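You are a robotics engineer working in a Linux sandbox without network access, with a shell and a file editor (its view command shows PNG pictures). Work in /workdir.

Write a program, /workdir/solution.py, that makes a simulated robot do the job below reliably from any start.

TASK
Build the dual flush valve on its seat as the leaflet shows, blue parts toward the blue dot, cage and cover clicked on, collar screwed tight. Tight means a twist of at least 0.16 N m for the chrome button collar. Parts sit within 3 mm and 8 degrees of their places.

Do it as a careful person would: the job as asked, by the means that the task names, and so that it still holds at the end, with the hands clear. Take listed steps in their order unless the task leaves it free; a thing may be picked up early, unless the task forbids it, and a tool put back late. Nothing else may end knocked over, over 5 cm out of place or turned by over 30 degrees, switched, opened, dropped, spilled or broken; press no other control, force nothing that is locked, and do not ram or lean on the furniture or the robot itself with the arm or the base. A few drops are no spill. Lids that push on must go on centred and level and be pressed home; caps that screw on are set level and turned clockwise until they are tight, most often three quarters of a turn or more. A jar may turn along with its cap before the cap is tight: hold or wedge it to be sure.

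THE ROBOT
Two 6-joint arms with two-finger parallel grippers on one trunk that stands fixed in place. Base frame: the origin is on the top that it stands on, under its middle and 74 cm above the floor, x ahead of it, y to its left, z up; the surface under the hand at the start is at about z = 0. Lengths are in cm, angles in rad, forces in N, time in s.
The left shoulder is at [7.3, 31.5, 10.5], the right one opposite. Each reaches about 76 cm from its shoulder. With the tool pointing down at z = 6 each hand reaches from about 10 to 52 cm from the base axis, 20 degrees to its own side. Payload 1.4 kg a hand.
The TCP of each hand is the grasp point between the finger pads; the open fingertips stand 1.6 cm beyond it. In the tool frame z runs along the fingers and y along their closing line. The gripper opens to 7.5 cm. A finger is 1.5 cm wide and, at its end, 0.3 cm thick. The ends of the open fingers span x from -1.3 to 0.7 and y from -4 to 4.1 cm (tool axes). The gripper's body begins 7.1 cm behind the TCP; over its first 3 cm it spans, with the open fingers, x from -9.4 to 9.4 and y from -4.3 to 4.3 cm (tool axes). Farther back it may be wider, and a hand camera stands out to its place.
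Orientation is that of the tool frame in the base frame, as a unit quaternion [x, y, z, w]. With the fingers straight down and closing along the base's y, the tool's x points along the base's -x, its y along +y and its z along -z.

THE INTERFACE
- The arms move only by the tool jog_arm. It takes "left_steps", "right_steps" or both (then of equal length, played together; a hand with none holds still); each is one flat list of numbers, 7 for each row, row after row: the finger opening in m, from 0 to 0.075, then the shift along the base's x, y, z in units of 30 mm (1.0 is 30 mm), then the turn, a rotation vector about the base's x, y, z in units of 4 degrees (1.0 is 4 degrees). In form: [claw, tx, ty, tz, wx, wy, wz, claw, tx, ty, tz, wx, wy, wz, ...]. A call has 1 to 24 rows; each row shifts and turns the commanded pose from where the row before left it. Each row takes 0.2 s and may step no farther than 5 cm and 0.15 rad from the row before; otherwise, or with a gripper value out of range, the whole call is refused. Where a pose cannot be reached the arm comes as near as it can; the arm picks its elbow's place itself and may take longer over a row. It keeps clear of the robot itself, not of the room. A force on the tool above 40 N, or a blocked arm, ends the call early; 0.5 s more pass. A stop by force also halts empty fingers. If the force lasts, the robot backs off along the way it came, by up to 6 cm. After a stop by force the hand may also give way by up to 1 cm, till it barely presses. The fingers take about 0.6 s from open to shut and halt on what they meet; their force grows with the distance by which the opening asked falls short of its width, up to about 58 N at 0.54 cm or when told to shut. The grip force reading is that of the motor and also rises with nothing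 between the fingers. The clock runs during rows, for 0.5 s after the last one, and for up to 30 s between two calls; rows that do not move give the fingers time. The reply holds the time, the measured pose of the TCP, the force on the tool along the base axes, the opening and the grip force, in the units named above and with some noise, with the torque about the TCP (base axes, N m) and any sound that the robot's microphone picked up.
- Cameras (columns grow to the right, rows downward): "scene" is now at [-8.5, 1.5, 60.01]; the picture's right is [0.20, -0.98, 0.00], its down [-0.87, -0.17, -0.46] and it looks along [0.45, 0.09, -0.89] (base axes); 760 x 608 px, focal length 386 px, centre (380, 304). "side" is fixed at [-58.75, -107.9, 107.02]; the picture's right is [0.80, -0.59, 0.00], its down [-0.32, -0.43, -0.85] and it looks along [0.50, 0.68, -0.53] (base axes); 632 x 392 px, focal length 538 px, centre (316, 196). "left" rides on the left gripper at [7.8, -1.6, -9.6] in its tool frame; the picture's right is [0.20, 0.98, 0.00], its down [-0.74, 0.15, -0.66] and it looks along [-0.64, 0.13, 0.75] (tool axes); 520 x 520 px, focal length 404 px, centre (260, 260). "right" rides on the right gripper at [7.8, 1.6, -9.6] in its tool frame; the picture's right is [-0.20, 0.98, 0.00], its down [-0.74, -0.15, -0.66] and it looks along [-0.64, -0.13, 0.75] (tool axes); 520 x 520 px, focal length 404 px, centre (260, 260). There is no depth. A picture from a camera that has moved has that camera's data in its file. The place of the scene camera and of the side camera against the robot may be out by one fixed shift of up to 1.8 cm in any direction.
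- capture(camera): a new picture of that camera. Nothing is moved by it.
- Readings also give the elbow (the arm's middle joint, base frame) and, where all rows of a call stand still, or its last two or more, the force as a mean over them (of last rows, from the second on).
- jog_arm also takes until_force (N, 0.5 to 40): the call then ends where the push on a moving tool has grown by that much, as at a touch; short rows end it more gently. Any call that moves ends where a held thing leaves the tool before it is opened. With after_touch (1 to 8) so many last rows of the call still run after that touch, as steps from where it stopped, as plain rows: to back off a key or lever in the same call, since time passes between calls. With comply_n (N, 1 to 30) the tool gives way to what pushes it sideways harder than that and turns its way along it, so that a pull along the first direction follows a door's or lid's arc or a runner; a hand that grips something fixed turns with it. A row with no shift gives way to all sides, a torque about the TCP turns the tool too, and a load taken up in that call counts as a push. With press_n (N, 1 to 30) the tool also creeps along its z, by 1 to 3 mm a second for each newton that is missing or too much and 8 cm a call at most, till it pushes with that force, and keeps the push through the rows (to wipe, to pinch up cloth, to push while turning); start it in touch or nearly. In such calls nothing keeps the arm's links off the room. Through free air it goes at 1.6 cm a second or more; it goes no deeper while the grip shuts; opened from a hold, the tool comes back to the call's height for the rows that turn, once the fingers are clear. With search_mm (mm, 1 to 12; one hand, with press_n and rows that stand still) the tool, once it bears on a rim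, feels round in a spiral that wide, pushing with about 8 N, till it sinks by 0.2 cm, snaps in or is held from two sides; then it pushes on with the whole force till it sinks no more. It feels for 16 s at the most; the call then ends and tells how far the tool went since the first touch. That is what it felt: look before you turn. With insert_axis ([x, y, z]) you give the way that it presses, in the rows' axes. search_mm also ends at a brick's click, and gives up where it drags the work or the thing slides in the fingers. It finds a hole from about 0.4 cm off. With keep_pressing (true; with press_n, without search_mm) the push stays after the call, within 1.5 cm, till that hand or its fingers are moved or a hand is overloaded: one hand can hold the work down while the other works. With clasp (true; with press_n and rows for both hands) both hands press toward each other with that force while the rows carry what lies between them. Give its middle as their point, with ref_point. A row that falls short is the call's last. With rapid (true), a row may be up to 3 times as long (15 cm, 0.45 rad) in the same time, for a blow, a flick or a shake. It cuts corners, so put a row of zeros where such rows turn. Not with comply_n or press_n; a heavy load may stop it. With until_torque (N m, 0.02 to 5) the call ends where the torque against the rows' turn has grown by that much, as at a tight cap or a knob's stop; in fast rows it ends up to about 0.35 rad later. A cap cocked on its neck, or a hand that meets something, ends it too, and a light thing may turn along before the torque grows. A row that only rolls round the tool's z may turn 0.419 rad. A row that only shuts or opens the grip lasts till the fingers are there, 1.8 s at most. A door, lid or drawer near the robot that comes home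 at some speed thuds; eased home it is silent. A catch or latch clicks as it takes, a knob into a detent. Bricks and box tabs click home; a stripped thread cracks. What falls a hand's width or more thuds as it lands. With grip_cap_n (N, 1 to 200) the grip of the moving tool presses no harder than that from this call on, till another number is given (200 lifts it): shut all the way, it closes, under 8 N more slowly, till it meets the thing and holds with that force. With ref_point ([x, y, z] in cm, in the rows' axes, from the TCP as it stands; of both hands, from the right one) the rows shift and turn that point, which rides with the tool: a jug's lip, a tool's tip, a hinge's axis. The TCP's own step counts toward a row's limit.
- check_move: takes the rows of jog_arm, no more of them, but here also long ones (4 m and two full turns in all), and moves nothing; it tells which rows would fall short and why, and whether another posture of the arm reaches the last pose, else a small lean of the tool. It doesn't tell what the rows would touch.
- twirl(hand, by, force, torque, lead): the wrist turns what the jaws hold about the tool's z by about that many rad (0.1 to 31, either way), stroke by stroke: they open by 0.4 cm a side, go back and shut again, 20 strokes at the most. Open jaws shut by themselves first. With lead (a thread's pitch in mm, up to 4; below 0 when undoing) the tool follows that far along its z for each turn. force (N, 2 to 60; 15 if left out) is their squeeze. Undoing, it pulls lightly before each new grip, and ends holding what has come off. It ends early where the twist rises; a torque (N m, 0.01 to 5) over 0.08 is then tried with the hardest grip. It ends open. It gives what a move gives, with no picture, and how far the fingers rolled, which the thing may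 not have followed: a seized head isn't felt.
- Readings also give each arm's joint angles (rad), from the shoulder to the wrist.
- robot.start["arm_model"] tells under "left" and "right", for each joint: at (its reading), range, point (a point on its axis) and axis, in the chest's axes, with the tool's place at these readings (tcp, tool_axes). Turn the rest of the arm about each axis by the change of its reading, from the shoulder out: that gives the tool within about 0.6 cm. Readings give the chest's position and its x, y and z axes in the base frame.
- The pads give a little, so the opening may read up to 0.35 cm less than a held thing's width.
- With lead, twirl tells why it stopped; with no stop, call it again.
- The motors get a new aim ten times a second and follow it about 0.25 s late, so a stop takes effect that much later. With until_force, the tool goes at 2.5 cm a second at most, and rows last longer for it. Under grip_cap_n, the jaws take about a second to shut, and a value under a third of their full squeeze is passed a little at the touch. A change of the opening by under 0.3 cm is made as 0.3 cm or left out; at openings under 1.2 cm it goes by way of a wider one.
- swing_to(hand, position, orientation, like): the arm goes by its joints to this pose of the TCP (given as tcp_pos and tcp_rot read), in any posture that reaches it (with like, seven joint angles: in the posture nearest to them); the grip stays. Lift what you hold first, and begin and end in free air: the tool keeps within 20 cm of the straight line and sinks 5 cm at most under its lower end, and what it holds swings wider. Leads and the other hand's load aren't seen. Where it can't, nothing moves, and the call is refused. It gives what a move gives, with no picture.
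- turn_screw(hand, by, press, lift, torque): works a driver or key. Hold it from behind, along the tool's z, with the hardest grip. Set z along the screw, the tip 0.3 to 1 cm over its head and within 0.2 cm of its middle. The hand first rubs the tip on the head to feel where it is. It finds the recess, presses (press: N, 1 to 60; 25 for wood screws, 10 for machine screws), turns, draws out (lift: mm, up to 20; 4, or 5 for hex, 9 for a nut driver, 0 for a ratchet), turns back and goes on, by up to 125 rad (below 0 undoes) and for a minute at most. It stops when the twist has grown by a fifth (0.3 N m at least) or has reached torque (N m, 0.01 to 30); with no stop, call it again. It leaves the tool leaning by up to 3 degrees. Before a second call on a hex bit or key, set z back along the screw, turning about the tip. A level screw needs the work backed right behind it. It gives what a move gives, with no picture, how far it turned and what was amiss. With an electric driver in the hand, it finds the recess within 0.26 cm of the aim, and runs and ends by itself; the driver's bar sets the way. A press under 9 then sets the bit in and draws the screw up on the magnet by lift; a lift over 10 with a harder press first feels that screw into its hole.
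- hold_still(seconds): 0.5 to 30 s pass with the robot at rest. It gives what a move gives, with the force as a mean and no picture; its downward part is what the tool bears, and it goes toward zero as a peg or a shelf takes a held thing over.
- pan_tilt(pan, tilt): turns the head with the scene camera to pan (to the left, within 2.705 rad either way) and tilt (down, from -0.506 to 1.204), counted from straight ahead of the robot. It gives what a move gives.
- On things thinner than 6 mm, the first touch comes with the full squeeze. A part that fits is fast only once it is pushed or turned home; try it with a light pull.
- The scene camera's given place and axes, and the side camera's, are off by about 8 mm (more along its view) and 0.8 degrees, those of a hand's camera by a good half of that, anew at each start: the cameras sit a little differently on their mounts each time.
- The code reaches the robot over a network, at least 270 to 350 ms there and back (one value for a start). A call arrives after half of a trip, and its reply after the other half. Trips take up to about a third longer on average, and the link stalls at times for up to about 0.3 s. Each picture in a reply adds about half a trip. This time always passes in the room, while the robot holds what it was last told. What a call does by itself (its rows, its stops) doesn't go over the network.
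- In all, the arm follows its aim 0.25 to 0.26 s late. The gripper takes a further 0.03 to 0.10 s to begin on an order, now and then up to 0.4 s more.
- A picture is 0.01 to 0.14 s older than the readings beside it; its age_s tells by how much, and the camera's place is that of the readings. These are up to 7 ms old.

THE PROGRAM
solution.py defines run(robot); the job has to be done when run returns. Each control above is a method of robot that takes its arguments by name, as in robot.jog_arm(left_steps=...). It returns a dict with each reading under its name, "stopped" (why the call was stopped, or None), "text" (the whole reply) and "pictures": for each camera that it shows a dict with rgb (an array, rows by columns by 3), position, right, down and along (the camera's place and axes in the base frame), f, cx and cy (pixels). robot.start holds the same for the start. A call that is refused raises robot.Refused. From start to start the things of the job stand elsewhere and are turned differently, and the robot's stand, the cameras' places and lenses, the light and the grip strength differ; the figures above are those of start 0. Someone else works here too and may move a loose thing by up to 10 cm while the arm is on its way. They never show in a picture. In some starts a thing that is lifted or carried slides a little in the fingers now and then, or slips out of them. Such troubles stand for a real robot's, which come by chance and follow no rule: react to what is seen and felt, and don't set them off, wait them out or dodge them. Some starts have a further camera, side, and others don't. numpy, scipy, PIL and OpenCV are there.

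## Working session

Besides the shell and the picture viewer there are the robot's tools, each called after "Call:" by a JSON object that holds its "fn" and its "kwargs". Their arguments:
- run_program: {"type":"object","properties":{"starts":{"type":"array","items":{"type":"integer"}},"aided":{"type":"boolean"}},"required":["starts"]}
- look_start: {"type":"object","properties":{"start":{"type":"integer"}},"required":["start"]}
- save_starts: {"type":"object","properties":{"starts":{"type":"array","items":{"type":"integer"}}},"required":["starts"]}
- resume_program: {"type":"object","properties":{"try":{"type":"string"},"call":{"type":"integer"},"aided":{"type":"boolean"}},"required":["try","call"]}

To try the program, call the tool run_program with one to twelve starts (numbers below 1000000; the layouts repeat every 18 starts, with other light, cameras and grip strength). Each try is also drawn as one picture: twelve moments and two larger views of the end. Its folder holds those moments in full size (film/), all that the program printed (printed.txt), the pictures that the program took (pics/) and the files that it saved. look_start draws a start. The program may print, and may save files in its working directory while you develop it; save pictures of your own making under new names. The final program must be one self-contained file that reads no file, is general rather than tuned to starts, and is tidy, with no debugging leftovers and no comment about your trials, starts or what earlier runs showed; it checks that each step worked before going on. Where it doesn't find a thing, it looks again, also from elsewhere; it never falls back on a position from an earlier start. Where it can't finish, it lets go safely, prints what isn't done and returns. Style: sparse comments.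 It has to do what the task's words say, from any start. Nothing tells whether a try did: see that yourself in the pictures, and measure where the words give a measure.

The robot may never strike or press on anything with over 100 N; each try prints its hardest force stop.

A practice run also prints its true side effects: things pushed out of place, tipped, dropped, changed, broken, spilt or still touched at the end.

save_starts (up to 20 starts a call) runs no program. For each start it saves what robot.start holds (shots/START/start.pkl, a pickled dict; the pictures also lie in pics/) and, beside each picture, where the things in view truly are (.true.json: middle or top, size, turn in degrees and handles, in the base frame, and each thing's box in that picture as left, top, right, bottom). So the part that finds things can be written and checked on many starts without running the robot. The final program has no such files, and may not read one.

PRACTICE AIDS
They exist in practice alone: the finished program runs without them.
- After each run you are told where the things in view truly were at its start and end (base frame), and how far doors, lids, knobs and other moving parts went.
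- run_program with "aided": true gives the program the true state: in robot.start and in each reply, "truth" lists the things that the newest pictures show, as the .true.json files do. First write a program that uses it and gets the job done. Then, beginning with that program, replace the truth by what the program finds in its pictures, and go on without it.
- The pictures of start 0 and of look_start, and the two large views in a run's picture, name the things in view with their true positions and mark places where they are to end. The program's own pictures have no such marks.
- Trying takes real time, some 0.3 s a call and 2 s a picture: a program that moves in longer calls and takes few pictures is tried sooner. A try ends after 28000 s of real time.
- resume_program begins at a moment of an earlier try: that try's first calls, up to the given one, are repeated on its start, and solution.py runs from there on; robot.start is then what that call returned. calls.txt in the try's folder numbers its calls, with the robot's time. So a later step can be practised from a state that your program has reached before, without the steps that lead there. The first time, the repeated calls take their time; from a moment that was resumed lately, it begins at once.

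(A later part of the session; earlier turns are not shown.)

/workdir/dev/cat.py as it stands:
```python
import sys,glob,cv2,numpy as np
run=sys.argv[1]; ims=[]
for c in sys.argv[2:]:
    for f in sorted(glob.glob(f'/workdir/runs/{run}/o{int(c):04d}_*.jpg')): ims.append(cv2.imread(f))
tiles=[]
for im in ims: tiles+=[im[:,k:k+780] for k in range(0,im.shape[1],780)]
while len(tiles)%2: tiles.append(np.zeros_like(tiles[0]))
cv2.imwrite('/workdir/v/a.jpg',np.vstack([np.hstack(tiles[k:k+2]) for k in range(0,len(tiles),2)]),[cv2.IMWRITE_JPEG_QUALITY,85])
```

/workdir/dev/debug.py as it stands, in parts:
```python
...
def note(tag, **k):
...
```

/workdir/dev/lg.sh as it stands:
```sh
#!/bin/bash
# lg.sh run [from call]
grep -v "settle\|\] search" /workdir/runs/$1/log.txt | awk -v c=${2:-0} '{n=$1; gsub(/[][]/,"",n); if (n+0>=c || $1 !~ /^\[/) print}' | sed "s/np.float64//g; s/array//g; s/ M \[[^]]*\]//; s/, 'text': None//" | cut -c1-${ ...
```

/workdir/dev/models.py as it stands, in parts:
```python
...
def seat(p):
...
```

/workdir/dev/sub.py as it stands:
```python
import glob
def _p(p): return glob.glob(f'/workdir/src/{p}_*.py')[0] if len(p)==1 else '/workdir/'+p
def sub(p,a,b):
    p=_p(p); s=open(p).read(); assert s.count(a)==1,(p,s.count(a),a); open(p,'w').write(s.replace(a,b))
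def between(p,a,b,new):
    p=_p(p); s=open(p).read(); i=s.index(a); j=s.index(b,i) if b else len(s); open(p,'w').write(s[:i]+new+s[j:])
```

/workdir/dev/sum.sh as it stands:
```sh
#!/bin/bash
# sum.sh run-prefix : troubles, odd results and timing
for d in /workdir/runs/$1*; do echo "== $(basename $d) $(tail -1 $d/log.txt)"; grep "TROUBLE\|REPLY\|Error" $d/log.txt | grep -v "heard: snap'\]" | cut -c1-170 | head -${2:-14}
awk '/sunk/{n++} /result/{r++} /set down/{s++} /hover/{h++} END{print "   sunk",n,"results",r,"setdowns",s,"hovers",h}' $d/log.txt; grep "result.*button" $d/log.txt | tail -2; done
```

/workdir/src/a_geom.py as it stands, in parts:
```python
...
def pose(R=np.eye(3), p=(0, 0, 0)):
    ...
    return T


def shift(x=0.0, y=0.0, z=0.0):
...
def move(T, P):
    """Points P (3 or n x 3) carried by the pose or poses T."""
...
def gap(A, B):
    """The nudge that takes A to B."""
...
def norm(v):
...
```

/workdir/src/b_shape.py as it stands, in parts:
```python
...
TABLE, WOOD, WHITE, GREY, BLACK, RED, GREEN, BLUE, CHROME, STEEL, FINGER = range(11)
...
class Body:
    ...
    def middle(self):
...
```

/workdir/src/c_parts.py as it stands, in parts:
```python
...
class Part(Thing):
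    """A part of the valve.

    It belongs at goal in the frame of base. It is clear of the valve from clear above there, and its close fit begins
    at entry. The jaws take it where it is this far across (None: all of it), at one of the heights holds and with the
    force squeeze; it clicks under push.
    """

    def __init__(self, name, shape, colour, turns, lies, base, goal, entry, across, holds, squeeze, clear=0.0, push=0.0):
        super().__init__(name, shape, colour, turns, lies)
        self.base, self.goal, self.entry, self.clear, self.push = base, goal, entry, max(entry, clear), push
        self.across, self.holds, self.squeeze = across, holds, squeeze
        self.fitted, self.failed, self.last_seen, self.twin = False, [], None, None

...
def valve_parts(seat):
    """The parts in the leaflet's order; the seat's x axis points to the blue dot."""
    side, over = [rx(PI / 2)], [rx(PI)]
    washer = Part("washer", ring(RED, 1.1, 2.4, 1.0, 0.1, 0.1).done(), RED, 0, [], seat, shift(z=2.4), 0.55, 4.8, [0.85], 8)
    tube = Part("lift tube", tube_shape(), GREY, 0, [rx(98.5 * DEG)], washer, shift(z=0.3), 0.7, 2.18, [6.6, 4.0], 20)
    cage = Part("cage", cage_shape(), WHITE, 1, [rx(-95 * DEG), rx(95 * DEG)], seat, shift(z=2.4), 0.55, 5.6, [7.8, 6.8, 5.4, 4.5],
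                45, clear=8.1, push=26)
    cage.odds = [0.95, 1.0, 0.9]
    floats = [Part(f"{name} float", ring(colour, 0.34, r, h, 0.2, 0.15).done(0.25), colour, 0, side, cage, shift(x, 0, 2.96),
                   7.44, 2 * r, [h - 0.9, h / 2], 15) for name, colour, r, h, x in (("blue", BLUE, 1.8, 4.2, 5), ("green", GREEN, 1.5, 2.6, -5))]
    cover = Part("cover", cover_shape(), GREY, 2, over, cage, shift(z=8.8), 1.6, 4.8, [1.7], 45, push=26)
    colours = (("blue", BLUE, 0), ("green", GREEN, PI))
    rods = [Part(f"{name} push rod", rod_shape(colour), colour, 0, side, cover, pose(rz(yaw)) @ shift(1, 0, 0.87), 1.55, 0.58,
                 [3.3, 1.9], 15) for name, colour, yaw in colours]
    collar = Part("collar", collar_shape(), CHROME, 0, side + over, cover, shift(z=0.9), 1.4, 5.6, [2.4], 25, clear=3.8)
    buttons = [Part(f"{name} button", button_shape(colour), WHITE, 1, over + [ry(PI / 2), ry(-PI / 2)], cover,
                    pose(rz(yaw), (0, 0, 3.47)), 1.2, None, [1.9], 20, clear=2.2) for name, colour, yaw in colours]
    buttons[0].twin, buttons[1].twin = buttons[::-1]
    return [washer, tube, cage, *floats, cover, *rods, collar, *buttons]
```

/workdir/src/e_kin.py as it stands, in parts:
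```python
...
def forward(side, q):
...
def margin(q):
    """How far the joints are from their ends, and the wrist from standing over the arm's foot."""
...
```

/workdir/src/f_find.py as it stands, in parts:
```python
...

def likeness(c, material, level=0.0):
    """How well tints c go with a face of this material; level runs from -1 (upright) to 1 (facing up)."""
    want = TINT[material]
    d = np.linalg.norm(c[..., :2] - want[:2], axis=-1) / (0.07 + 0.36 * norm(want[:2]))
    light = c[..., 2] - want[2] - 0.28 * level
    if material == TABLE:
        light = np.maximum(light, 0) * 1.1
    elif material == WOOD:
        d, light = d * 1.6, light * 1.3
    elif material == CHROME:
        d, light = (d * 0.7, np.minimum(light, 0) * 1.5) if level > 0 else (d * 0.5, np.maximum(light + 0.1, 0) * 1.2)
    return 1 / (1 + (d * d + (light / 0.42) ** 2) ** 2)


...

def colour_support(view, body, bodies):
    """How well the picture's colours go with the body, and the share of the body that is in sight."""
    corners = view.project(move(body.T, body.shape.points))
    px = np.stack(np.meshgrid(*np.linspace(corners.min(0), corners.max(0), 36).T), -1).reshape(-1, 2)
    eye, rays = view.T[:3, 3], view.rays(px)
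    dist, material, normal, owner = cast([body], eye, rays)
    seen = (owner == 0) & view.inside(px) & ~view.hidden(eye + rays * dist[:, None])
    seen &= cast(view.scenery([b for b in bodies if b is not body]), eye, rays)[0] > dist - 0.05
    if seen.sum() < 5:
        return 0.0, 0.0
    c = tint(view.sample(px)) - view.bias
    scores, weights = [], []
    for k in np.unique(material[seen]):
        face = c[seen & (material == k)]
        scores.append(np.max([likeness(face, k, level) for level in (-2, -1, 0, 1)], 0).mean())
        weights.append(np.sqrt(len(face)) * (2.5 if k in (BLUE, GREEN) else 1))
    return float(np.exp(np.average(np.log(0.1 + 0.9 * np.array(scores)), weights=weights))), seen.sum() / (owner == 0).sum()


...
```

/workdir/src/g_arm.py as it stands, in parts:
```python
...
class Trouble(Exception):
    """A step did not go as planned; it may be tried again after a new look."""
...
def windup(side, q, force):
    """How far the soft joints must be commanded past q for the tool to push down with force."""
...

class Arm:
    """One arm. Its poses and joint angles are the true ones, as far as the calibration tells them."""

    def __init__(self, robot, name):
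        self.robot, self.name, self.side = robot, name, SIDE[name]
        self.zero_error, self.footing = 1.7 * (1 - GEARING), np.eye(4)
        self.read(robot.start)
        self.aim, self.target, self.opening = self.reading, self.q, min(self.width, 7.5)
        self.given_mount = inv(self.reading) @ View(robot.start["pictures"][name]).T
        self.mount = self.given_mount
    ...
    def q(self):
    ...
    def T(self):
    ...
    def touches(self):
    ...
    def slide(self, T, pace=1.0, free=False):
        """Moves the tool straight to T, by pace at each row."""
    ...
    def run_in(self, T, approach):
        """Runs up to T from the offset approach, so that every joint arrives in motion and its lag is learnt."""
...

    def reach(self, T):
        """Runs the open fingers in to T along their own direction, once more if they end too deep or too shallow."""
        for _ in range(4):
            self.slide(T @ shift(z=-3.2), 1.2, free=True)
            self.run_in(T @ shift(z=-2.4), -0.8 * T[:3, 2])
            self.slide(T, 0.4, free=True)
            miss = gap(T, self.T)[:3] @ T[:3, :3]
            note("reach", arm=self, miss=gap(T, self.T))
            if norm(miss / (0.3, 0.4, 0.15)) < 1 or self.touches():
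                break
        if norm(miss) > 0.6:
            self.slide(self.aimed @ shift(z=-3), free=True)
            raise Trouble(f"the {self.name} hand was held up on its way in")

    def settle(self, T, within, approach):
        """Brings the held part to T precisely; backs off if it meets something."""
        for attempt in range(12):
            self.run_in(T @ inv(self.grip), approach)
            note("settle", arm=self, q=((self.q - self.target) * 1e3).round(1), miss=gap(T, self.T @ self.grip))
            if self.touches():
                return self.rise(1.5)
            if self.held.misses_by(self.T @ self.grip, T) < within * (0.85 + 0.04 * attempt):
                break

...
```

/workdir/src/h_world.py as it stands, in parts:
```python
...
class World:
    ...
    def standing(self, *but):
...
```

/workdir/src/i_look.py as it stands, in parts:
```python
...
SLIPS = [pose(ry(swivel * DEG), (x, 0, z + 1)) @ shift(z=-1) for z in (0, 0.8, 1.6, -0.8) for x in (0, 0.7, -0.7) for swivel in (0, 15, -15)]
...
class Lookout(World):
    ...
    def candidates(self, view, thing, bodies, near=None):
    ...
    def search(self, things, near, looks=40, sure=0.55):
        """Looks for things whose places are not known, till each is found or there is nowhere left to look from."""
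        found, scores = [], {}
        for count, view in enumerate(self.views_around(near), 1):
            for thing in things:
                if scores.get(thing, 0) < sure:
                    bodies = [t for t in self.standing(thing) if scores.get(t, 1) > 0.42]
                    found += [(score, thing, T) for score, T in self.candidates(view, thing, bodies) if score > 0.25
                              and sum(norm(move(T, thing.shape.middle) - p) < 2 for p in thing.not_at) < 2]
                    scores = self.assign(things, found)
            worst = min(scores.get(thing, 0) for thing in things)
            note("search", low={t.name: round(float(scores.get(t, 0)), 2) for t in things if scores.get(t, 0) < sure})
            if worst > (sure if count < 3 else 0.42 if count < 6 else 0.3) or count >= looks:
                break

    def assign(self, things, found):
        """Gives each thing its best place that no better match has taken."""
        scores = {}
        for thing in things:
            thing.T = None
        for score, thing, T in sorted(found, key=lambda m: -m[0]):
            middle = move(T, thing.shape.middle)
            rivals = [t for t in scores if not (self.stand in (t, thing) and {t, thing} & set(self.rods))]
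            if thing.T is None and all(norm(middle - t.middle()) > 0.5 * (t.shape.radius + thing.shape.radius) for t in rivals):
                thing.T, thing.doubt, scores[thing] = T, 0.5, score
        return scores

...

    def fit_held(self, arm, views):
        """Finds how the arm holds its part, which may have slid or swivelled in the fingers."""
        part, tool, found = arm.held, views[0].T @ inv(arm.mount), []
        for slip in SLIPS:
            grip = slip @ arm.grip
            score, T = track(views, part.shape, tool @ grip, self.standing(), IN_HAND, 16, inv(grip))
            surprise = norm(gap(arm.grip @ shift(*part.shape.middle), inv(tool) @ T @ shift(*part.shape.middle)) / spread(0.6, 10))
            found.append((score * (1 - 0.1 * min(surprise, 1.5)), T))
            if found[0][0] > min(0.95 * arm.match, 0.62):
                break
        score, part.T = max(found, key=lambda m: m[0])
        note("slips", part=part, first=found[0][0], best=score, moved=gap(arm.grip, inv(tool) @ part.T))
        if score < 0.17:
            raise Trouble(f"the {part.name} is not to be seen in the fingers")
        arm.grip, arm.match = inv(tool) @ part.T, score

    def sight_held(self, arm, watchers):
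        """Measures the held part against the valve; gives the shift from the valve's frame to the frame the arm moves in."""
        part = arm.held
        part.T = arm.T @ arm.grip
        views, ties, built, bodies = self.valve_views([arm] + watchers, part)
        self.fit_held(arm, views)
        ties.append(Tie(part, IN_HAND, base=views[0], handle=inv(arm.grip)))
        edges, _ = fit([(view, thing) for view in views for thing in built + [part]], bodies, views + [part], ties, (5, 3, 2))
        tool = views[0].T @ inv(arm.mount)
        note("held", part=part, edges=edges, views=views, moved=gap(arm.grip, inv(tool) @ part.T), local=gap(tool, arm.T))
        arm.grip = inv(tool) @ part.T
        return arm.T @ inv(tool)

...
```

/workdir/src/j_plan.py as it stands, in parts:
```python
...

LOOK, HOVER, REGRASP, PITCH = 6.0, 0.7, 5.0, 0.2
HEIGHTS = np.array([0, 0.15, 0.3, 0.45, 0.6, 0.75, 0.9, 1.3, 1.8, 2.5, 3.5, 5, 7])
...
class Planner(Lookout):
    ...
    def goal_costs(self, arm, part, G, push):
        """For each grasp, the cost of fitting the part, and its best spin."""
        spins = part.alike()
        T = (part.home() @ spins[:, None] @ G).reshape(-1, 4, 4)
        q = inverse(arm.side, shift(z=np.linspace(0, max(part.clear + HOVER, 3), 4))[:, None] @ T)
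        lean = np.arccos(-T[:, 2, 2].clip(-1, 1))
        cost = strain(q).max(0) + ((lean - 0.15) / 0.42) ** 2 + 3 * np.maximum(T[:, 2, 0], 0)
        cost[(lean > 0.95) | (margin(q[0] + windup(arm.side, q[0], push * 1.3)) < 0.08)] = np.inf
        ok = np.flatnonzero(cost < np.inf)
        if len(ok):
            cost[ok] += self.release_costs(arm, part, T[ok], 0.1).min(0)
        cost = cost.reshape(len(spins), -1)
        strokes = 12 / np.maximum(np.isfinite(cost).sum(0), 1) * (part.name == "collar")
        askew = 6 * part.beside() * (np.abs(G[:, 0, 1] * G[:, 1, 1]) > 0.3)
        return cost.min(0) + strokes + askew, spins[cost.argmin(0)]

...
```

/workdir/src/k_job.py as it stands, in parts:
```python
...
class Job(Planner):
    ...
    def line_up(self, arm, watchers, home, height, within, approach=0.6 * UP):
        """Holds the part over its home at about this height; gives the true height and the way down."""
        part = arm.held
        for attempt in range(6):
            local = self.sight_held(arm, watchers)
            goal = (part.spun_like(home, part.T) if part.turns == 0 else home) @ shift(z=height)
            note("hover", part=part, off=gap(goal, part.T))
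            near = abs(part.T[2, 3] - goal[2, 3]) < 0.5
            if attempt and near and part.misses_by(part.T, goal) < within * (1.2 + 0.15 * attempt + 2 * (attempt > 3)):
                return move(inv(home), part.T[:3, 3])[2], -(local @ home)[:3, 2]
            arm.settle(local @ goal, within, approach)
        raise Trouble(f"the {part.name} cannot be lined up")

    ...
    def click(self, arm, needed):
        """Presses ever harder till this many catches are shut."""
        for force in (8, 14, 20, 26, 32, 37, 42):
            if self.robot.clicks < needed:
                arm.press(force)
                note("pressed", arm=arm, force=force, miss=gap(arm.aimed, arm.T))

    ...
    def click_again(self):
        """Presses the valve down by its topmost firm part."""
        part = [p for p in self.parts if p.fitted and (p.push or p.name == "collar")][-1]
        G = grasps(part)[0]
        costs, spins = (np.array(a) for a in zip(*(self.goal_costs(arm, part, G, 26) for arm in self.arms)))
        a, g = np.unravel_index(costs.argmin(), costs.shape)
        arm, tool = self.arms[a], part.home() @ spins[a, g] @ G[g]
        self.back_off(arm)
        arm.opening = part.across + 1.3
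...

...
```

```bash
cd /workdir; for d in runs/0[34]*; do [ -f $d/log.txt ] && grep -q "slipped out" $d/log.txt && { echo "== $d"; grep -B7 -A7 "TROUBLE.*slipped out" $d/log.txt | grep -v "settle\|REPLY stopped\|search" | cut -c1-170 | head -24; }; done
```

```text
== runs/042_start25
[487] placed blue button own 0.68/69 0.70/43 base 0.57/108 0.55/59
[487]   result blue button [-0.8 -1.5 0.8mm 2.8 0.0 -0.0deg]
[487] ===== green button 816s
[491] inspect green button score 0.83 edges 0.87 67 moved [-2.2 -2.8 4.6mm 0.1 0.1 0.1deg] z 0.47
[494]   reach {} [0.2 -0.1 -0.3mm -0.0 0.4 -0.0deg] F [-0.6  0.2  1.1] M [-0.03  0.02 -0.06] w 6.34
[495]   gripped {}  F [-0.45 -0.28  1.08] M [0.03 0.01 0.  ] w 3.93
[497] TROUBLE the right arm stopped short (the green button slipped out)
[503] plan green button right cost 0.2+7.8 tilt 5 tcp z 2.57 at [ 16.39 -14.06   0.  ]  [(array([19., -7.]), np.float64(1.0))]
[507] inspect green button score 0.68 edges 0.80 86 moved [-2.9 -1.5 1.5mm 0.2 0.7 -5.3deg] z 0.16
[510]   reach {} [-0.2 0.0 -1.7mm -0.6 -0.4 0.5deg] F [ 1.1 -0.5  0.9] M [-0.02  0.05  0.  ] w 4.2
[512]   reach {} [0.1 0.1 1.0mm -0.5 -0.3 0.3deg] F [0.7 0.4 1.2] M [-0.01  0.03  0.02] w 4.2
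[513]   gripped {}  F [ 0.66 -0.08  0.52] M [-0.04  0.05  0.01] w 1.92
[516] held green button own 0.74/92 base  grip [0.4 0.3 0.9mm -0.6 0.1 -0.7deg] local [0.0 0.0 0.0mm 0.0 0.0 0.0deg]
== runs/044_start47
[189] plan cage left cost 1.2+7.0 tilt -45 tcp z 8.27 at [32.6  -2.75  3.57]  [(array([30.,  2.]), np.float64(1.0))]
[194] inspect cage score 0.52 edges 0.60 409 moved [2.8 3.3 -4.0mm -8.3 14.9 3.2deg] z 3.16
[194] plan cage left cost 1.3+7.0 tilt -45 tcp z 8.27 at [32.88 -2.43  3.16]  [(array([30.,  2.]), np.float64(1.0))]
[196] inspect cage score 0.51 edges 0.63 384 moved [0.3 0.2 -0.6mm 0.1 0.0 0.1deg] z 3.10
[199]   reach {} [-1.1 0.5 -0.9mm -0.1 0.2 0.0deg] F [-1.5  2.  -0.4] M [ 0.03  0.03 -0.03] w 7.5
[200]   gripped {}  F [-0.66  1.48  0.06] M [-0.01  0.03 -0.01] w 5.41
[202] TROUBLE the left arm stopped short (the cage slipped out)
[208] plan cage right cost 0.2+0.3 tilt 20 tcp z 8.49 at [31.56  1.17  0.  ]  []
[211] inspect cage score 0.61 edges 0.78 496 moved [-1.5 3.5 3.3mm 1.1 -0.1 0.3deg] z 0.33
[214]   reach {} [-0.1 -0.4 0.4mm -0.1 -0.1 0.2deg] F [0.4 0.2 1.8] M [ 0.    0.07 -0.01] w 7.33
[215]   gripped {}  F [ 0.33 -0.2   1.32] M [0.05 0.09 0.03] w 5.51
[221] held cage own 0.70/469 0.44/38 base 0.84/87 0.71/312 grip [-0.1 -0.0 0.3mm 0.0 -0.1 0.0deg] local [-0.4 -0.8 1.1mm 0.0 -0.5 -0.2deg]
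[221]   hover cage [0.1 0.7 9.9mm -0.6 1.1 -0.1deg]
== runs/046_start38
[50]   reach {} [-0.2 0.7 0.5mm 0.0 0.2 0.2deg] F [ 1.  -0.8  0.2] M [-0.03  0.02 -0.01] w 6.98
[51]   gripped {}  F [-0.13 -0.58  0.47] M [ 0.   -0.03  0.04] w 4.61
[57] held washer own 0.73/155 0.59/52 base 0.67/437 0.69/354 grip [-0.1 -0.0 0.2mm 0.0 -0.1 0.3deg] local [0.6 -2.4 -0.1mm 0.2 0.1 -0.1deg]
[57]   hover washer [1.9 2.6 14.9mm 0.4 0.1 0.0deg]
[60] TROUBLE the right arm stopped short (the washer slipped out)
[81] TROUBLE no grasp brings the washer to its place
== runs/046_start43
[155]   result cage [-0.1 -0.3 0.3mm 0.4 -0.3 -0.0deg]
[155] ===== blue float 308s
[155] plan blue float left cost 0.2+0.7 tilt 20 tcp z 3.99 at [26.41 25.14 -0.  ]  []
[157] inspect blue float score 0.72 edges 0.73 120 moved [-2.7 2.5 0.7mm 0.7 -0.0 0.0deg] z 0.07
[160]   reach {} [-1.0 0.5 -0.3mm 0.2 0.1 0.1deg] F [-0.3 -0.4  0.9] M [0.01 0.03 0.05] w 5.81
[161]   gripped {}  F [ 0.15 -0.32  0.92] M [0.03 0.01 0.  ] w 3.33
[165] TROUBLE the left arm stopped short (the blue float slipped out)
[174] plan blue float left cost 0.3+11.0 tilt -95 tcp z 3.19 at [30.05 32.17  1.81]  [(array([32., 33.]), np.float64(0.0))]
[176] inspect blue float score 0.54 edges 0.61 114 moved [-0.2 2.9 0.0mm 0.5 0.2 -2.3deg] z 1.81
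[179]   reach {} [-0.6 -1.9 -0.0mm -0.2 -0.0 0.1deg] F [-0.9  0.2  0.6] M [-0.02  0.03 -0.06] w 5.84
[180]   gripped {}  F [-0.08  0.5   0.55] M [-0.06  0.03 -0.05] w 3.29
```

```bash
cd /workdir; for d in runs/04[2-6]*; do grep "SLIP" $d/log.txt | awk -v d=$(basename $d) '{s=$0; gsub(/.*\[/,"",s); split(s,a," "); m=sqrt(a[1]^2+a[2]^2+(a[3]+0)^2); r=sqrt(a[4]^2+a[5]^2+(a[6]+0)^2); if (m>3||r>4) print d,$0}' | head -4; done | cut -c1-140; dev/sum.sh 046_start4[013] 6
```

```text
043_start28 [150] SLIP cage 0.19 -> 0.19 [0.5 4.0 2.7mm -0.5 0.1 -3.3deg]
043_start28 [307] SLIP blue push rod 0.34 -> 0.36 [6.6 -0.5 15.8mm 0.1 -0.1 -0.1deg]
043_start30 [471] SLIP blue button 0.31 -> 0.32 [-4.1 -0.1 7.5mm 0.7 -0.3 0.1deg]
043_start32 [94] SLIP lift tube 0.47 -> 0.52 [6.9 -0.5 -1.6mm 0.4 5.9 -0.1deg]
044_start33 [92] SLIP lift tube 0.46 -> 0.48 [-0.7 0.4 3.8mm -1.8 2.9 0.3deg]
044_start34 [468] SLIP blue button 0.10 -> 0.15 [7.1 -1.0 -5.7mm 1.9 17.9 -0.4deg]
044_start34 [471] SLIP blue button 0.23 -> 0.33 [3.6 -0.2 -1.2mm 1.4 18.4 -0.8deg]
044_start36 [262] SLIP blue push rod 0.28 -> 0.28 [2.3 0.1 -2.5mm -0.5 -1.5 0.2deg]
044_start37 [147] SLIP cage 0.26 -> 0.26 [3.4 -1.5 -1.6mm -0.9 -0.1 1.5deg]
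044_start37 [338] SLIP blue float 0.29 -> 0.32 [2.8 -0.3 -4.2mm 0.8 7.8 -0.3deg]
044_start37 [666] SLIP blue float 0.27 -> 0.30 [4.3 -0.3 -2.5mm 0.3 7.4 -0.3deg]
044_start37 [771] SLIP blue float 0.29 -> 0.31 [2.7 -0.1 -1.6mm 0.2 4.7 -0.0deg]
044_start46 [444] SLIP blue button 0.46 -> 0.48 [-2.3 -0.3 3.9mm 0.3 0.7 0.3deg]
044_start48 [364] SLIP green push rod 0.43 -> 0.47 [-3.0 -0.3 4.8mm -0.7 -0.8 0.4deg]
044_start48 [511] SLIP blue button 0.24 -> 0.25 [-0.2 -0.2 3.2mm -0.1 0.7 -0.5deg]
046_start41 [346] SLIP blue push rod 0.46 -> 0.48 [-4.7 -1.4 7.7mm -0.2 0.8 0.3deg]
046_start41 [350] SLIP blue push rod 0.44 -> 0.47 [5.1 1.2 -7.8mm 0.8 -1.2 -0.2deg]
046_start42 [217] SLIP cage 0.35 -> 0.51 [0.9 0.0 0.7mm 5.2 -1.0 5.4deg]
046_start42 [274] SLIP cage 0.16 -> 0.19 [9.7 -1.4 13.0mm -0.6 -0.9 -0.8deg]
046_start42 [284] SLIP cage 0.27 -> 0.27 [2.8 -0.3 1.9mm 0.5 -0.1 -0.0deg]
046_start42 [320] SLIP cage 0.18 -> 0.50 [-20.6 1.2 13.3mm -2.7 -17.6 -2.6deg]
046_start43 [113] SLIP cage 0.30 -> 0.46 [-0.6 -2.4 0.7mm -4.8 -0.5 5.4deg]
046_start44 [340] SLIP green push rod 0.39 -> 0.45 [-2.7 2.2 13.2mm -0.1 -2.2 -0.1deg]
046_start44 [344] SLIP green push rod 0.38 -> 0.50 [4.7 -2.1 -11.5mm -0.0 3.4 0.1deg]
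046_start55 [445] SLIP blue button 0.25 -> 0.47 [8.7 -0.4 -4.3mm -1.3 14.4 -0.1deg]
046_start55 [457] SLIP blue button 0.28 -> 0.44 [8.1 -0.5 -6.1mm -0.7 10.7 1.3deg]
046_start55 [459] SLIP blue button 0.28 -> 0.29 [-12.4 1.5 19.0mm 0.5 -5.1 0.2deg]
== 046_start40 [540] end 953s
   sunk 11 results 12 setdowns 2 hovers 33
[534]   result green button [1.3 0.0 0.1mm -2.5 1.2 -1.0deg]
[536]   result blue button [-0.6 -1.4 1.1mm 0.0 2.8 -4.2deg]
== 046_start41 [590] end 1011s
[53] TROUBLE the jaws did not close on the washer
[317] TROUBLE the jaws did not close on the blue push rod
   sunk 12 results 12 setdowns 3 hovers 36
[584]   result green button [0.5 -0.2 -0.2mm 0.2 1.6 2.1deg]
[586]   result blue button [-1.3 -1.3 0.6mm 3.0 -4.3 2.3deg]
== 046_start43 [591] end 994s
[165]    REPLY stopped in row 5 (left hand): the held thing left the tool; the commanded pose is now the measured one ['stopped in row 5 (left hand): the held thing left 
[165] TROUBLE the left arm stopped short (the blue float slipped out)
[240]    REPLY stopped in row 4 (right hand): it sank and bears again, or is held from two sides; the commanded pose is now the measured one ['the right tool went since t
[272] TROUBLE the jaws did not close on the cover
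   sunk 12 results 12 setdowns 3 hovers 37
[585]   result green button [1.2 -0.4 0.5mm -1.1 0.6 4.5deg]
[587]   result blue button [1.0 -0.4 0.0mm 0.8 1.9 2.0deg]
```

```bash
cd /workdir; python3 dev/cat.py 046_start44 340 344; cp v/a.jpg v/b.jpg; python3 dev/cat.py 046_start41 346; python3 -c "
import cv2,numpy as np
cv2.imwrite('v/a.jpg',np.vstack([cv2.imread('v/b.jpg'),cv2.imread('v/a.jpg')]))"; dev/lg.sh 046_start44 336 170 | grep -v settle | head -14; dev/lg.sh 046_start41 342 170 | grep -v settle | head -14
```

```text
[336] held green push rod own 0.83/42 0.78/14 base 0.53/367 0.59/124 grip [0.0 -0.0 -0.0mm -0.0 -0.1 0.0deg] local [0.8 0.6 0.5mm -0.0 -0.1 0.2deg]
[336]   hover green push rod [0.2 0.0 0.7mm 0.2 -0.3 0.0deg]
[337]   sink {'rows': 7, 'gone': 1.01} [-0.1 -0.3 -10.1mm -0.3 -0.5 0.1deg] F [ 2.36 -1.33  3.29] w 0.51
[338]   sink {'rows': 4, 'gone': 1.32} [0.7 -0.4 -13.2mm 0.2 -0.4 -0.9deg] F [-1.81  1.17  6.9 ] w 0.51
[340] SLIP green push rod 0.39 -> 0.45 [-2.7 2.2 13.2mm -0.1 -2.2 -0.1deg]
[340] held green push rod own 0.61/14 0.00/2 base 0.51/344 0.57/115 grip [-2.0 -0.0 -1.5mm 0.3 -0.9 -0.1deg] local [1.5 0.4 -0.2mm 0.2 -0.2 0.2deg]
[340]   sunk {'height': 0.0, 'release': 0.15, 'askew': 0.93}  F [-1.81  1.17  6.9 ] w 0.51
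[344] SLIP green push rod 0.38 -> 0.50 [4.7 -2.1 -11.5mm -0.0 3.4 0.1deg]
[344] held green push rod own 0.84/42 0.80/14 base 0.51/386 0.61/127 grip [0.0 0.0 -0.0mm -0.1 0.1 0.0deg] local [1.8 1.7 0.7mm 0.1 -0.2 0.3deg]
[344]   hover green push rod [11.3 -8.2 6.4mm -0.2 -1.0 0.0deg]
[349] held green push rod own 0.77/42 0.82/12 base 0.54/369 0.60/123 grip [0.0 -0.0 -0.0mm -0.0 -0.0 0.0deg] local [0.7 0.7 0.7mm 0.1 -0.2 0.1deg]
[349]   hover green push rod [0.5 1.4 -0.7mm 0.1 0.5 -0.0deg]
[353] held green push rod own 0.79/42 0.81/12 base 0.56/367 0.60/125 grip [0.0 -0.0 -0.0mm -0.0 -0.0 0.0deg] local [1.0 0.5 0.7mm -0.0 -0.2 0.1deg]
[353]   hover green push rod [-0.5 0.2 0.1mm -0.1 0.1 -0.0deg]
[342] held blue push rod own 0.67/57 0.54/16 base 0.53/320 0.56/135 grip [0.0 -0.0 0.0mm -0.1 0.9 0.0deg] local [-1.1 0.6 1.0mm 0.4 -0.9 0.1deg]
[342]   hover blue push rod [-0.1 0.3 -3.0mm -0.3 0.3 -0.0deg]
[343]   sink {'rows': 6, 'gone': 0.67} [-0.3 0.1 -6.7mm 0.3 -0.9 -0.1deg] F [2.86 3.88 3.24] w 0.51
[344]   sink {'rows': 4, 'gone': 1.35} [-0.4 0.7 -13.5mm 0.9 -1.0 -1.2deg] F [-1.1  -2.11  6.72] w 0.51
[346] SLIP blue push rod 0.46 -> 0.48 [-4.7 -1.4 7.7mm -0.2 0.8 0.3deg]
[346] held blue push rod own 0.47/18 base 0.47/342 0.59/128 grip [0.2 0.2 -0.0mm -0.3 0.4 0.1deg] local [-1.2 1.9 -1.0mm 0.2 -0.8 0.1deg]
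[346]   sunk {'height': 0.0, 'release': 0.15, 'askew': 0.79}  F [-1.1  -2.11  6.72] w 0.51
[350] SLIP blue push rod 0.44 -> 0.47 [5.1 1.2 -7.8mm 0.8 -1.2 -0.2deg]
[350] held blue push rod own 0.67/59 0.51/16 base 0.57/278 0.57/136 grip [-0.1 -0.0 0.1mm 0.1 -0.3 -0.0deg] local [-1.0 0.4 0.6mm 0.5 -0.7 -0.1deg]
[350]   hover blue push rod [5.6 9.1 1.4mm 0.7 -2.5 0.0deg]
[358] held blue push rod own 0.68/60 0.61/16 base 0.55/306 0.60/136 grip [-0.0 -0.0 0.1mm -0.0 0.1 0.0deg] local [-1.4 0.7 0.7mm 0.3 -1.0 0.0deg]
[358]   hover blue push rod [0.5 -0.5 2.3mm -0.1 0.4 -0.0deg]
[359]   sink {'rows': 8, 'gone': 2.38} [0.0 0.8 -23.8mm 0.0 0.1 0.1deg] F [2.91 4.54 2.77] w 0.51
[359]   sunk {'height': 0.1, 'release': 0.15, 'askew': 0.0}  F [2.91 4.54 2.77] w 0.51
```

View /workdir/v/a.jpg

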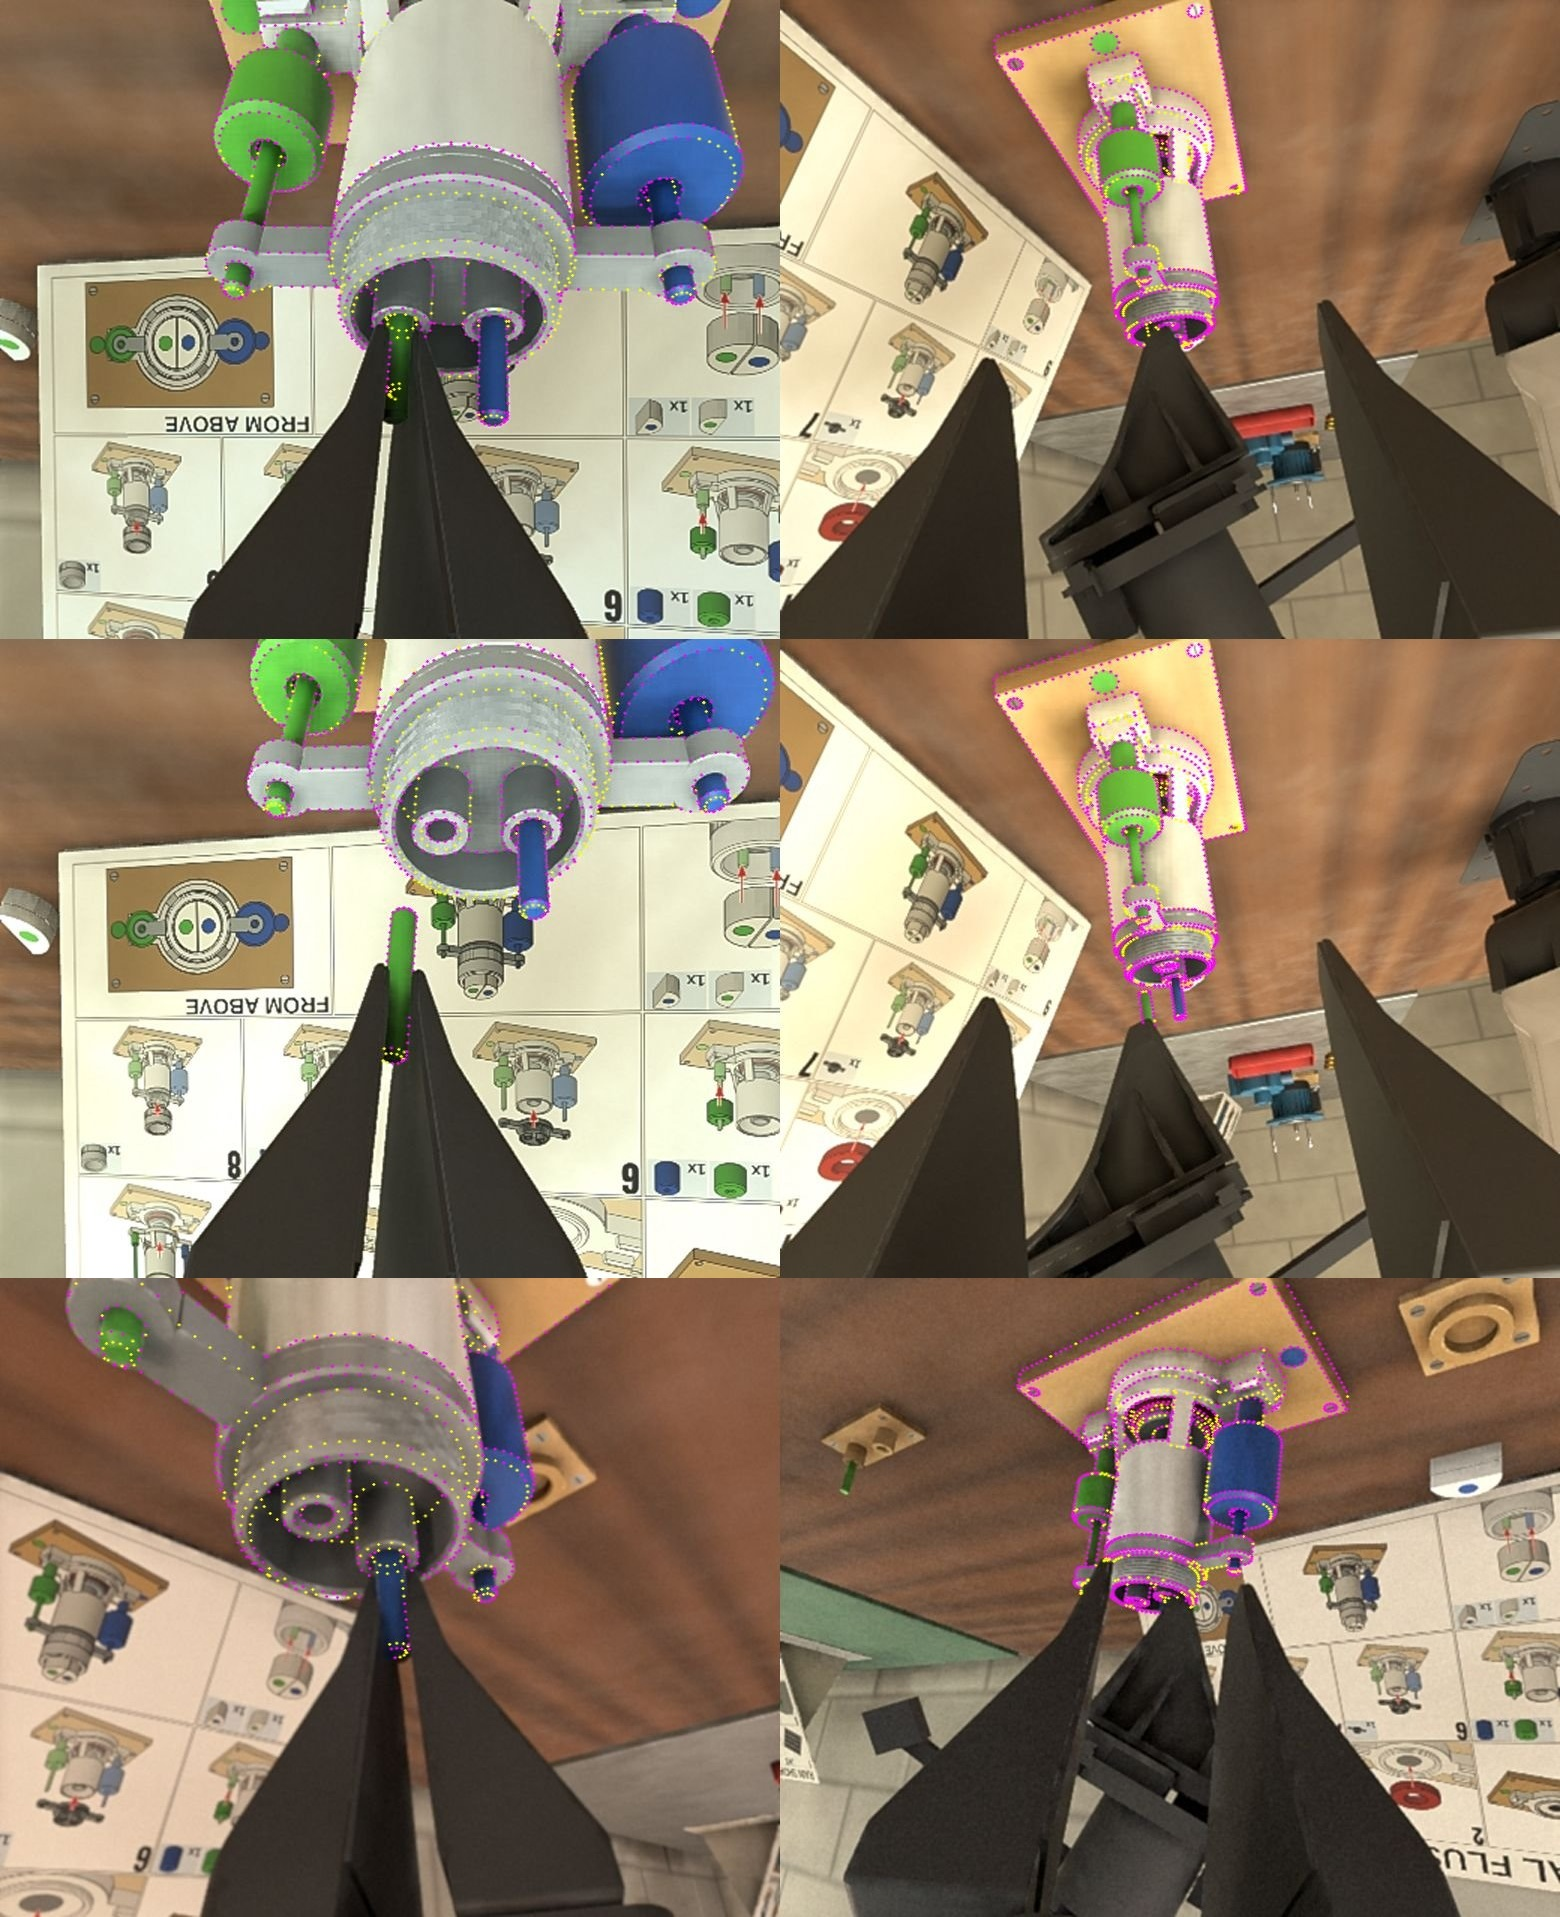

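```bash
cd /workdir/dev; cp -r ../src ../src_046; cat > e4.py <<'EOF'
from sub import *
# arm
between('g','    def reach(self, T):','    def settle(','''    def reach(self, T):
        """Runs the open fingers in to T along their own direction; on if they end too shallow, again if too deep."""
        early = 0.0
        for _ in range(4):
            self.slide(T @ shift(z=-3.2), 1.2, free=True)
            self.run_in(T @ shift(z=-2.4), -0.8 * T[:3, 2])
            self.slide(T @ shift(z=-early), 0.4)
            for _ in range(3):
                short = gap(self.T, T)[:3]
                if 0.14 < short @ T[:3, 2] < 1.5 and not self.touches():
                    self.slide(pose(p=0.8 * short) @ self.aimed, 0.3)
            miss = gap(T, self.T)[:3] @ T[:3, :3]
            note("reach", arm=self, miss=gap(T, self.T), crept=gap(T, self.aimed)[:3].round(2))
            if norm(miss / (0.3, 0.4, 0.16)) < 1 or self.touches():
                break
            early = max(early + miss[2], 0) + 0.1
        if norm(miss) > 0.6:
            self.slide(self.aimed @ shift(z=-3), free=True)
            raise Trouble(f"the {self.name} hand was held up on its way in")

''')
sub('g','''class Arm:
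''','''def may_press(side, q, force):
    """Whether the command for such a push stays near enough to the tool for the robot not to call the arm blocked."""
    wound = q + windup(side, q, force)
    return (np.linalg.norm((forward(side, wound) - forward(side, q))[..., :3, 3], axis=-1) < 14.3) & (margin(wound) > 0.06)


class Arm:
''')
# planner
sub('j','''        cost[(lean > 0.95) | (margin(q[0] + windup(arm.side, q[0], push * 1.3)) < 0.08)] = np.inf
''','''        cost += 3 * (lean > 0.68)
        cost[(lean > 0.95) | ~may_press(arm.side, q[0], push)] = np.inf
''')
sub('j','6.0, 0.7, 5.0, 0.2','6.0, 0.7, 4.0, 0.2')
sub('c','45, clear=8.1, push=26)','45, clear=8.1, push=38)')
sub('c','[1.7], 45, push=26)','[1.7], 45, push=38)')
sub('c','force squeeze; it clicks under push.','force squeeze; it has clicked on by the time that it is pressed with push.')
sub('k','self.goal_costs(arm, part, G, 26)','self.goal_costs(arm, part, G, 42)')
sub('k','''            if self.robot.clicks < needed:
''','''            if self.robot.clicks < needed and may_press(arm.side, arm.target, force):
''')
# no slip search where the part is mostly hidden
sub('i','def fit_held(self, arm, views):','def fit_held(self, arm, views, slips=SLIPS):')
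sub('i','for slip in SLIPS:','for slip in slips:')
sub('i','def sight_held(self, arm, watchers):','def sight_held(self, arm, watchers, slips=SLIPS):')
sub('i','        self.fit_held(arm, views)\n','        self.fit_held(arm, views, slips)\n')
sub('k','''                self.sight_held(arm, watchers)
                height = max''','''                self.sight_held(arm, watchers, SLIPS[:1])
                height = max''')
# wrong dot colour
between('f','def colour_support(','    corners =','''def colour_support(view, body, bodies):
    """How well the picture's colours go with the body, and the share of it that is in sight; 0 if blue and green are swapped."""
''')
sub('f','''        scores.append(np.max([likeness(face, k, level) for level in (-2, -1, 0, 1)], 0).mean())
''','''        own, swapped = (np.max([likeness(face, m, level) for level in (-2, -1, 0, 1)], 0).mean() for m in (k, RIVAL.get(k, k)))
        if len(face) > 8 and swapped > own + 0.4:
            return 0.0, 0.0
        scores.append(own)
''')
sub('f','''def likeness(c, material''','''RIVAL = {BLUE: GREEN, GREEN: BLUE}


def likeness(c, material''')
# search
sub('i','''                    found += [(score, thing, T) for score, T in self.candidates(view, thing, bodies) if score > 0.25
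                              and sum(norm(move(T, thing.shape.middle) - p) < 2 for p in thing.not_at) < 2]
''','''                    found += [(score, thing, T) for score, T in self.candidates(view, thing, bodies)
                              if score > 0.25 and self.may_lie(thing, move(T, thing.shape.middle), things)]
''')
sub('i','''    def assign(self, things, found):''','''    def may_lie(self, thing, spot, sought):
        """Whether spot is in this work place, is not taken by another part, and has not been tried in vain."""
        others = [part for part in self.standing(*sought) if part in self.parts and not part.fitted]
        return (sum(norm(spot - p) < 2 for p in thing.not_at) < 2
                and (thing is self.seat or norm(spot - self.seat.middle()) < 58)
                and all(norm(spot - part.middle()) > 0.5 * (part.shape.radius + thing.shape.radius) for part in others))

    def assign(self, things, found):''')
EOF
python3 e4.py; sed -n 1,60p ../src/b_shape.py; cat ../src/e_kin.py | sed -n 1,109p | grep -n "def \|\"\"\""
```

```text
# ---------------------------------------------------------------- solid models

TABLE, WOOD, WHITE, GREY, BLACK, RED, GREEN, BLUE, CHROME, STEEL, FINGER = range(11)
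# log(R/G), log(G/B) and log brightness of each material in a picture balanced on the table
TINT = np.array([[0.35, 0.28, 0.0], [0.29, 0.45, 0.3], [0.1, 0.1, 0.68], [0.09, 0.09, 0.25], [0.12, 0.1, -0.7],
                 [1.02, 0.28, -0.3], [-0.46, 0.9, -0.05], [-0.38, -0.5, -0.15], [0.2, 0.18, 0.0], [0.12, 0.1, 0.1],
                 [0.13, 0.12, -0.6]])


class Shape:
    """A solid made of turned profiles and convex blocks; it can be hit by rays and lists its edges."""

    def __init__(self):
        self.cones, self.flats, self.blocks, self.rings, self.lines = [], [], [], [], []

    def turned(self, material, profile, at=(0.0, 0.0)):
        """profile: (radius, height) corners, with the solid on the left going along it."""
        for (r0, z0), (r1, z1) in zip(profile, profile[1:]):
            (self.flats if z0 == z1 else self.cones).append([*at, r0, z0, r1, z1, material])
        self.rings += [[*at, r, z] for r, z in dict.fromkeys(profile) if r > 0]
        return self

    def disc(self, material, at, r, z):
        return self.turned(material, [(r, z + 0.004), (0, z + 0.004)], at)

    def block(self, material, bottom, top):
        """A convex block between two matching polygons."""
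        bottom, top = np.array(bottom, float), np.array(top, float)
        planes = ConvexHull(np.vstack([bottom, top])).equations
        self.blocks.append((planes[np.unique(planes.round(5) + 0.0, axis=0, return_index=True)[1]], material))
        for ends in ((bottom, np.roll(bottom, 1, 0)), (top, np.roll(top, 1, 0)), (bottom, top)):
            self.lines += list(zip(*ends))
        return self

    def prism(self, material, outline, z0, z1):
        return self.block(material, [(*p, z0) for p in outline], [(*p, z1) for p in outline])

    def box(self, material, x0, x1, y0, y1, z0, z1):
        return self.prism(material, [(x0, y0), (x1, y0), (x1, y1), (x0, y1)], z0, z1)

    def done(self, step=0.3):
        self.step = step
        self.cones, self.flats = (np.array(a, float).reshape(-1, 7) for a in (self.cones, self.flats))
        points, tangents = [], []
        for x, y, r, z in self.rings:
            n = int(np.clip(2 * PI * round(r, 1) / step, 12, 72))
            a = (np.arange(n) + 0.5) * 2 * PI / n
            points.append(np.c_[x + r * np.cos(a), y + r * np.sin(a), np.full(n, z)])
            tangents.append(np.c_[-np.sin(a), np.cos(a), np.zeros(n)] * 2 * PI * r / n)
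        for a, b in self.lines:
            n = max(1, int(round(norm(b - a), 1) / step + 0.37))
            points.append(a + np.outer((np.arange(n) + 0.5) / n, b - a))
            tangents.append(np.tile((b - a) / n, (n, 1)))
        self.points, self.tangents = np.vstack(points), np.vstack(tangents)
        low, high = self.points.min(0), self.points.max(0)
        self.middle = (low + high) / 2
        self.radius = np.linalg.norm(self.points - self.middle, axis=1).max() + 0.2
        counts = [max(1, int(round(abs(c[5] - c[3]), 1) / step + 0.37)) for c in self.cones]
        self.wall = np.repeat(np.arange(len(counts)), counts).astype(int)
        self.wall_at = np.concatenate([(np.arange(n) + 0.5) / n for n in counts] + [[]])
10:def chain(side, q):
11:    """The tool pose, and a point on each joint's axis with its direction, for joint angles q (... x 6)."""
27:def forward(side, q):
31:def jacobian(side, q, point):
36:def inverse(side, T):
37:    """Joint angles for tool poses T; they lie outside the joints' ranges where T is out of reach."""
54:def margin(q):
55:    """How far the joints are from their ends, and the wrist from standing over the arm's foot."""
61:def tool_pose(point, heading, tilt):
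62:    """The tool at point with level jaws, its fingers leaning by tilt from straight down toward heading."""
66:def beads(a, b, radius, n):
67:    """Balls (x, y, z, radius) in a row from a to b."""
73:def carry_balls(T, balls):
78:def arm_balls(side, q):
79:    """Balls that fill the arm from the shoulder to the gripper's motor."""
91:def palm_balls(side, width):
92:    """Balls that fill the gripper's body and camera, in tool axes."""
99:def finger_balls(width):
100:    """Balls that fill both fingers, in tool axes."""
```

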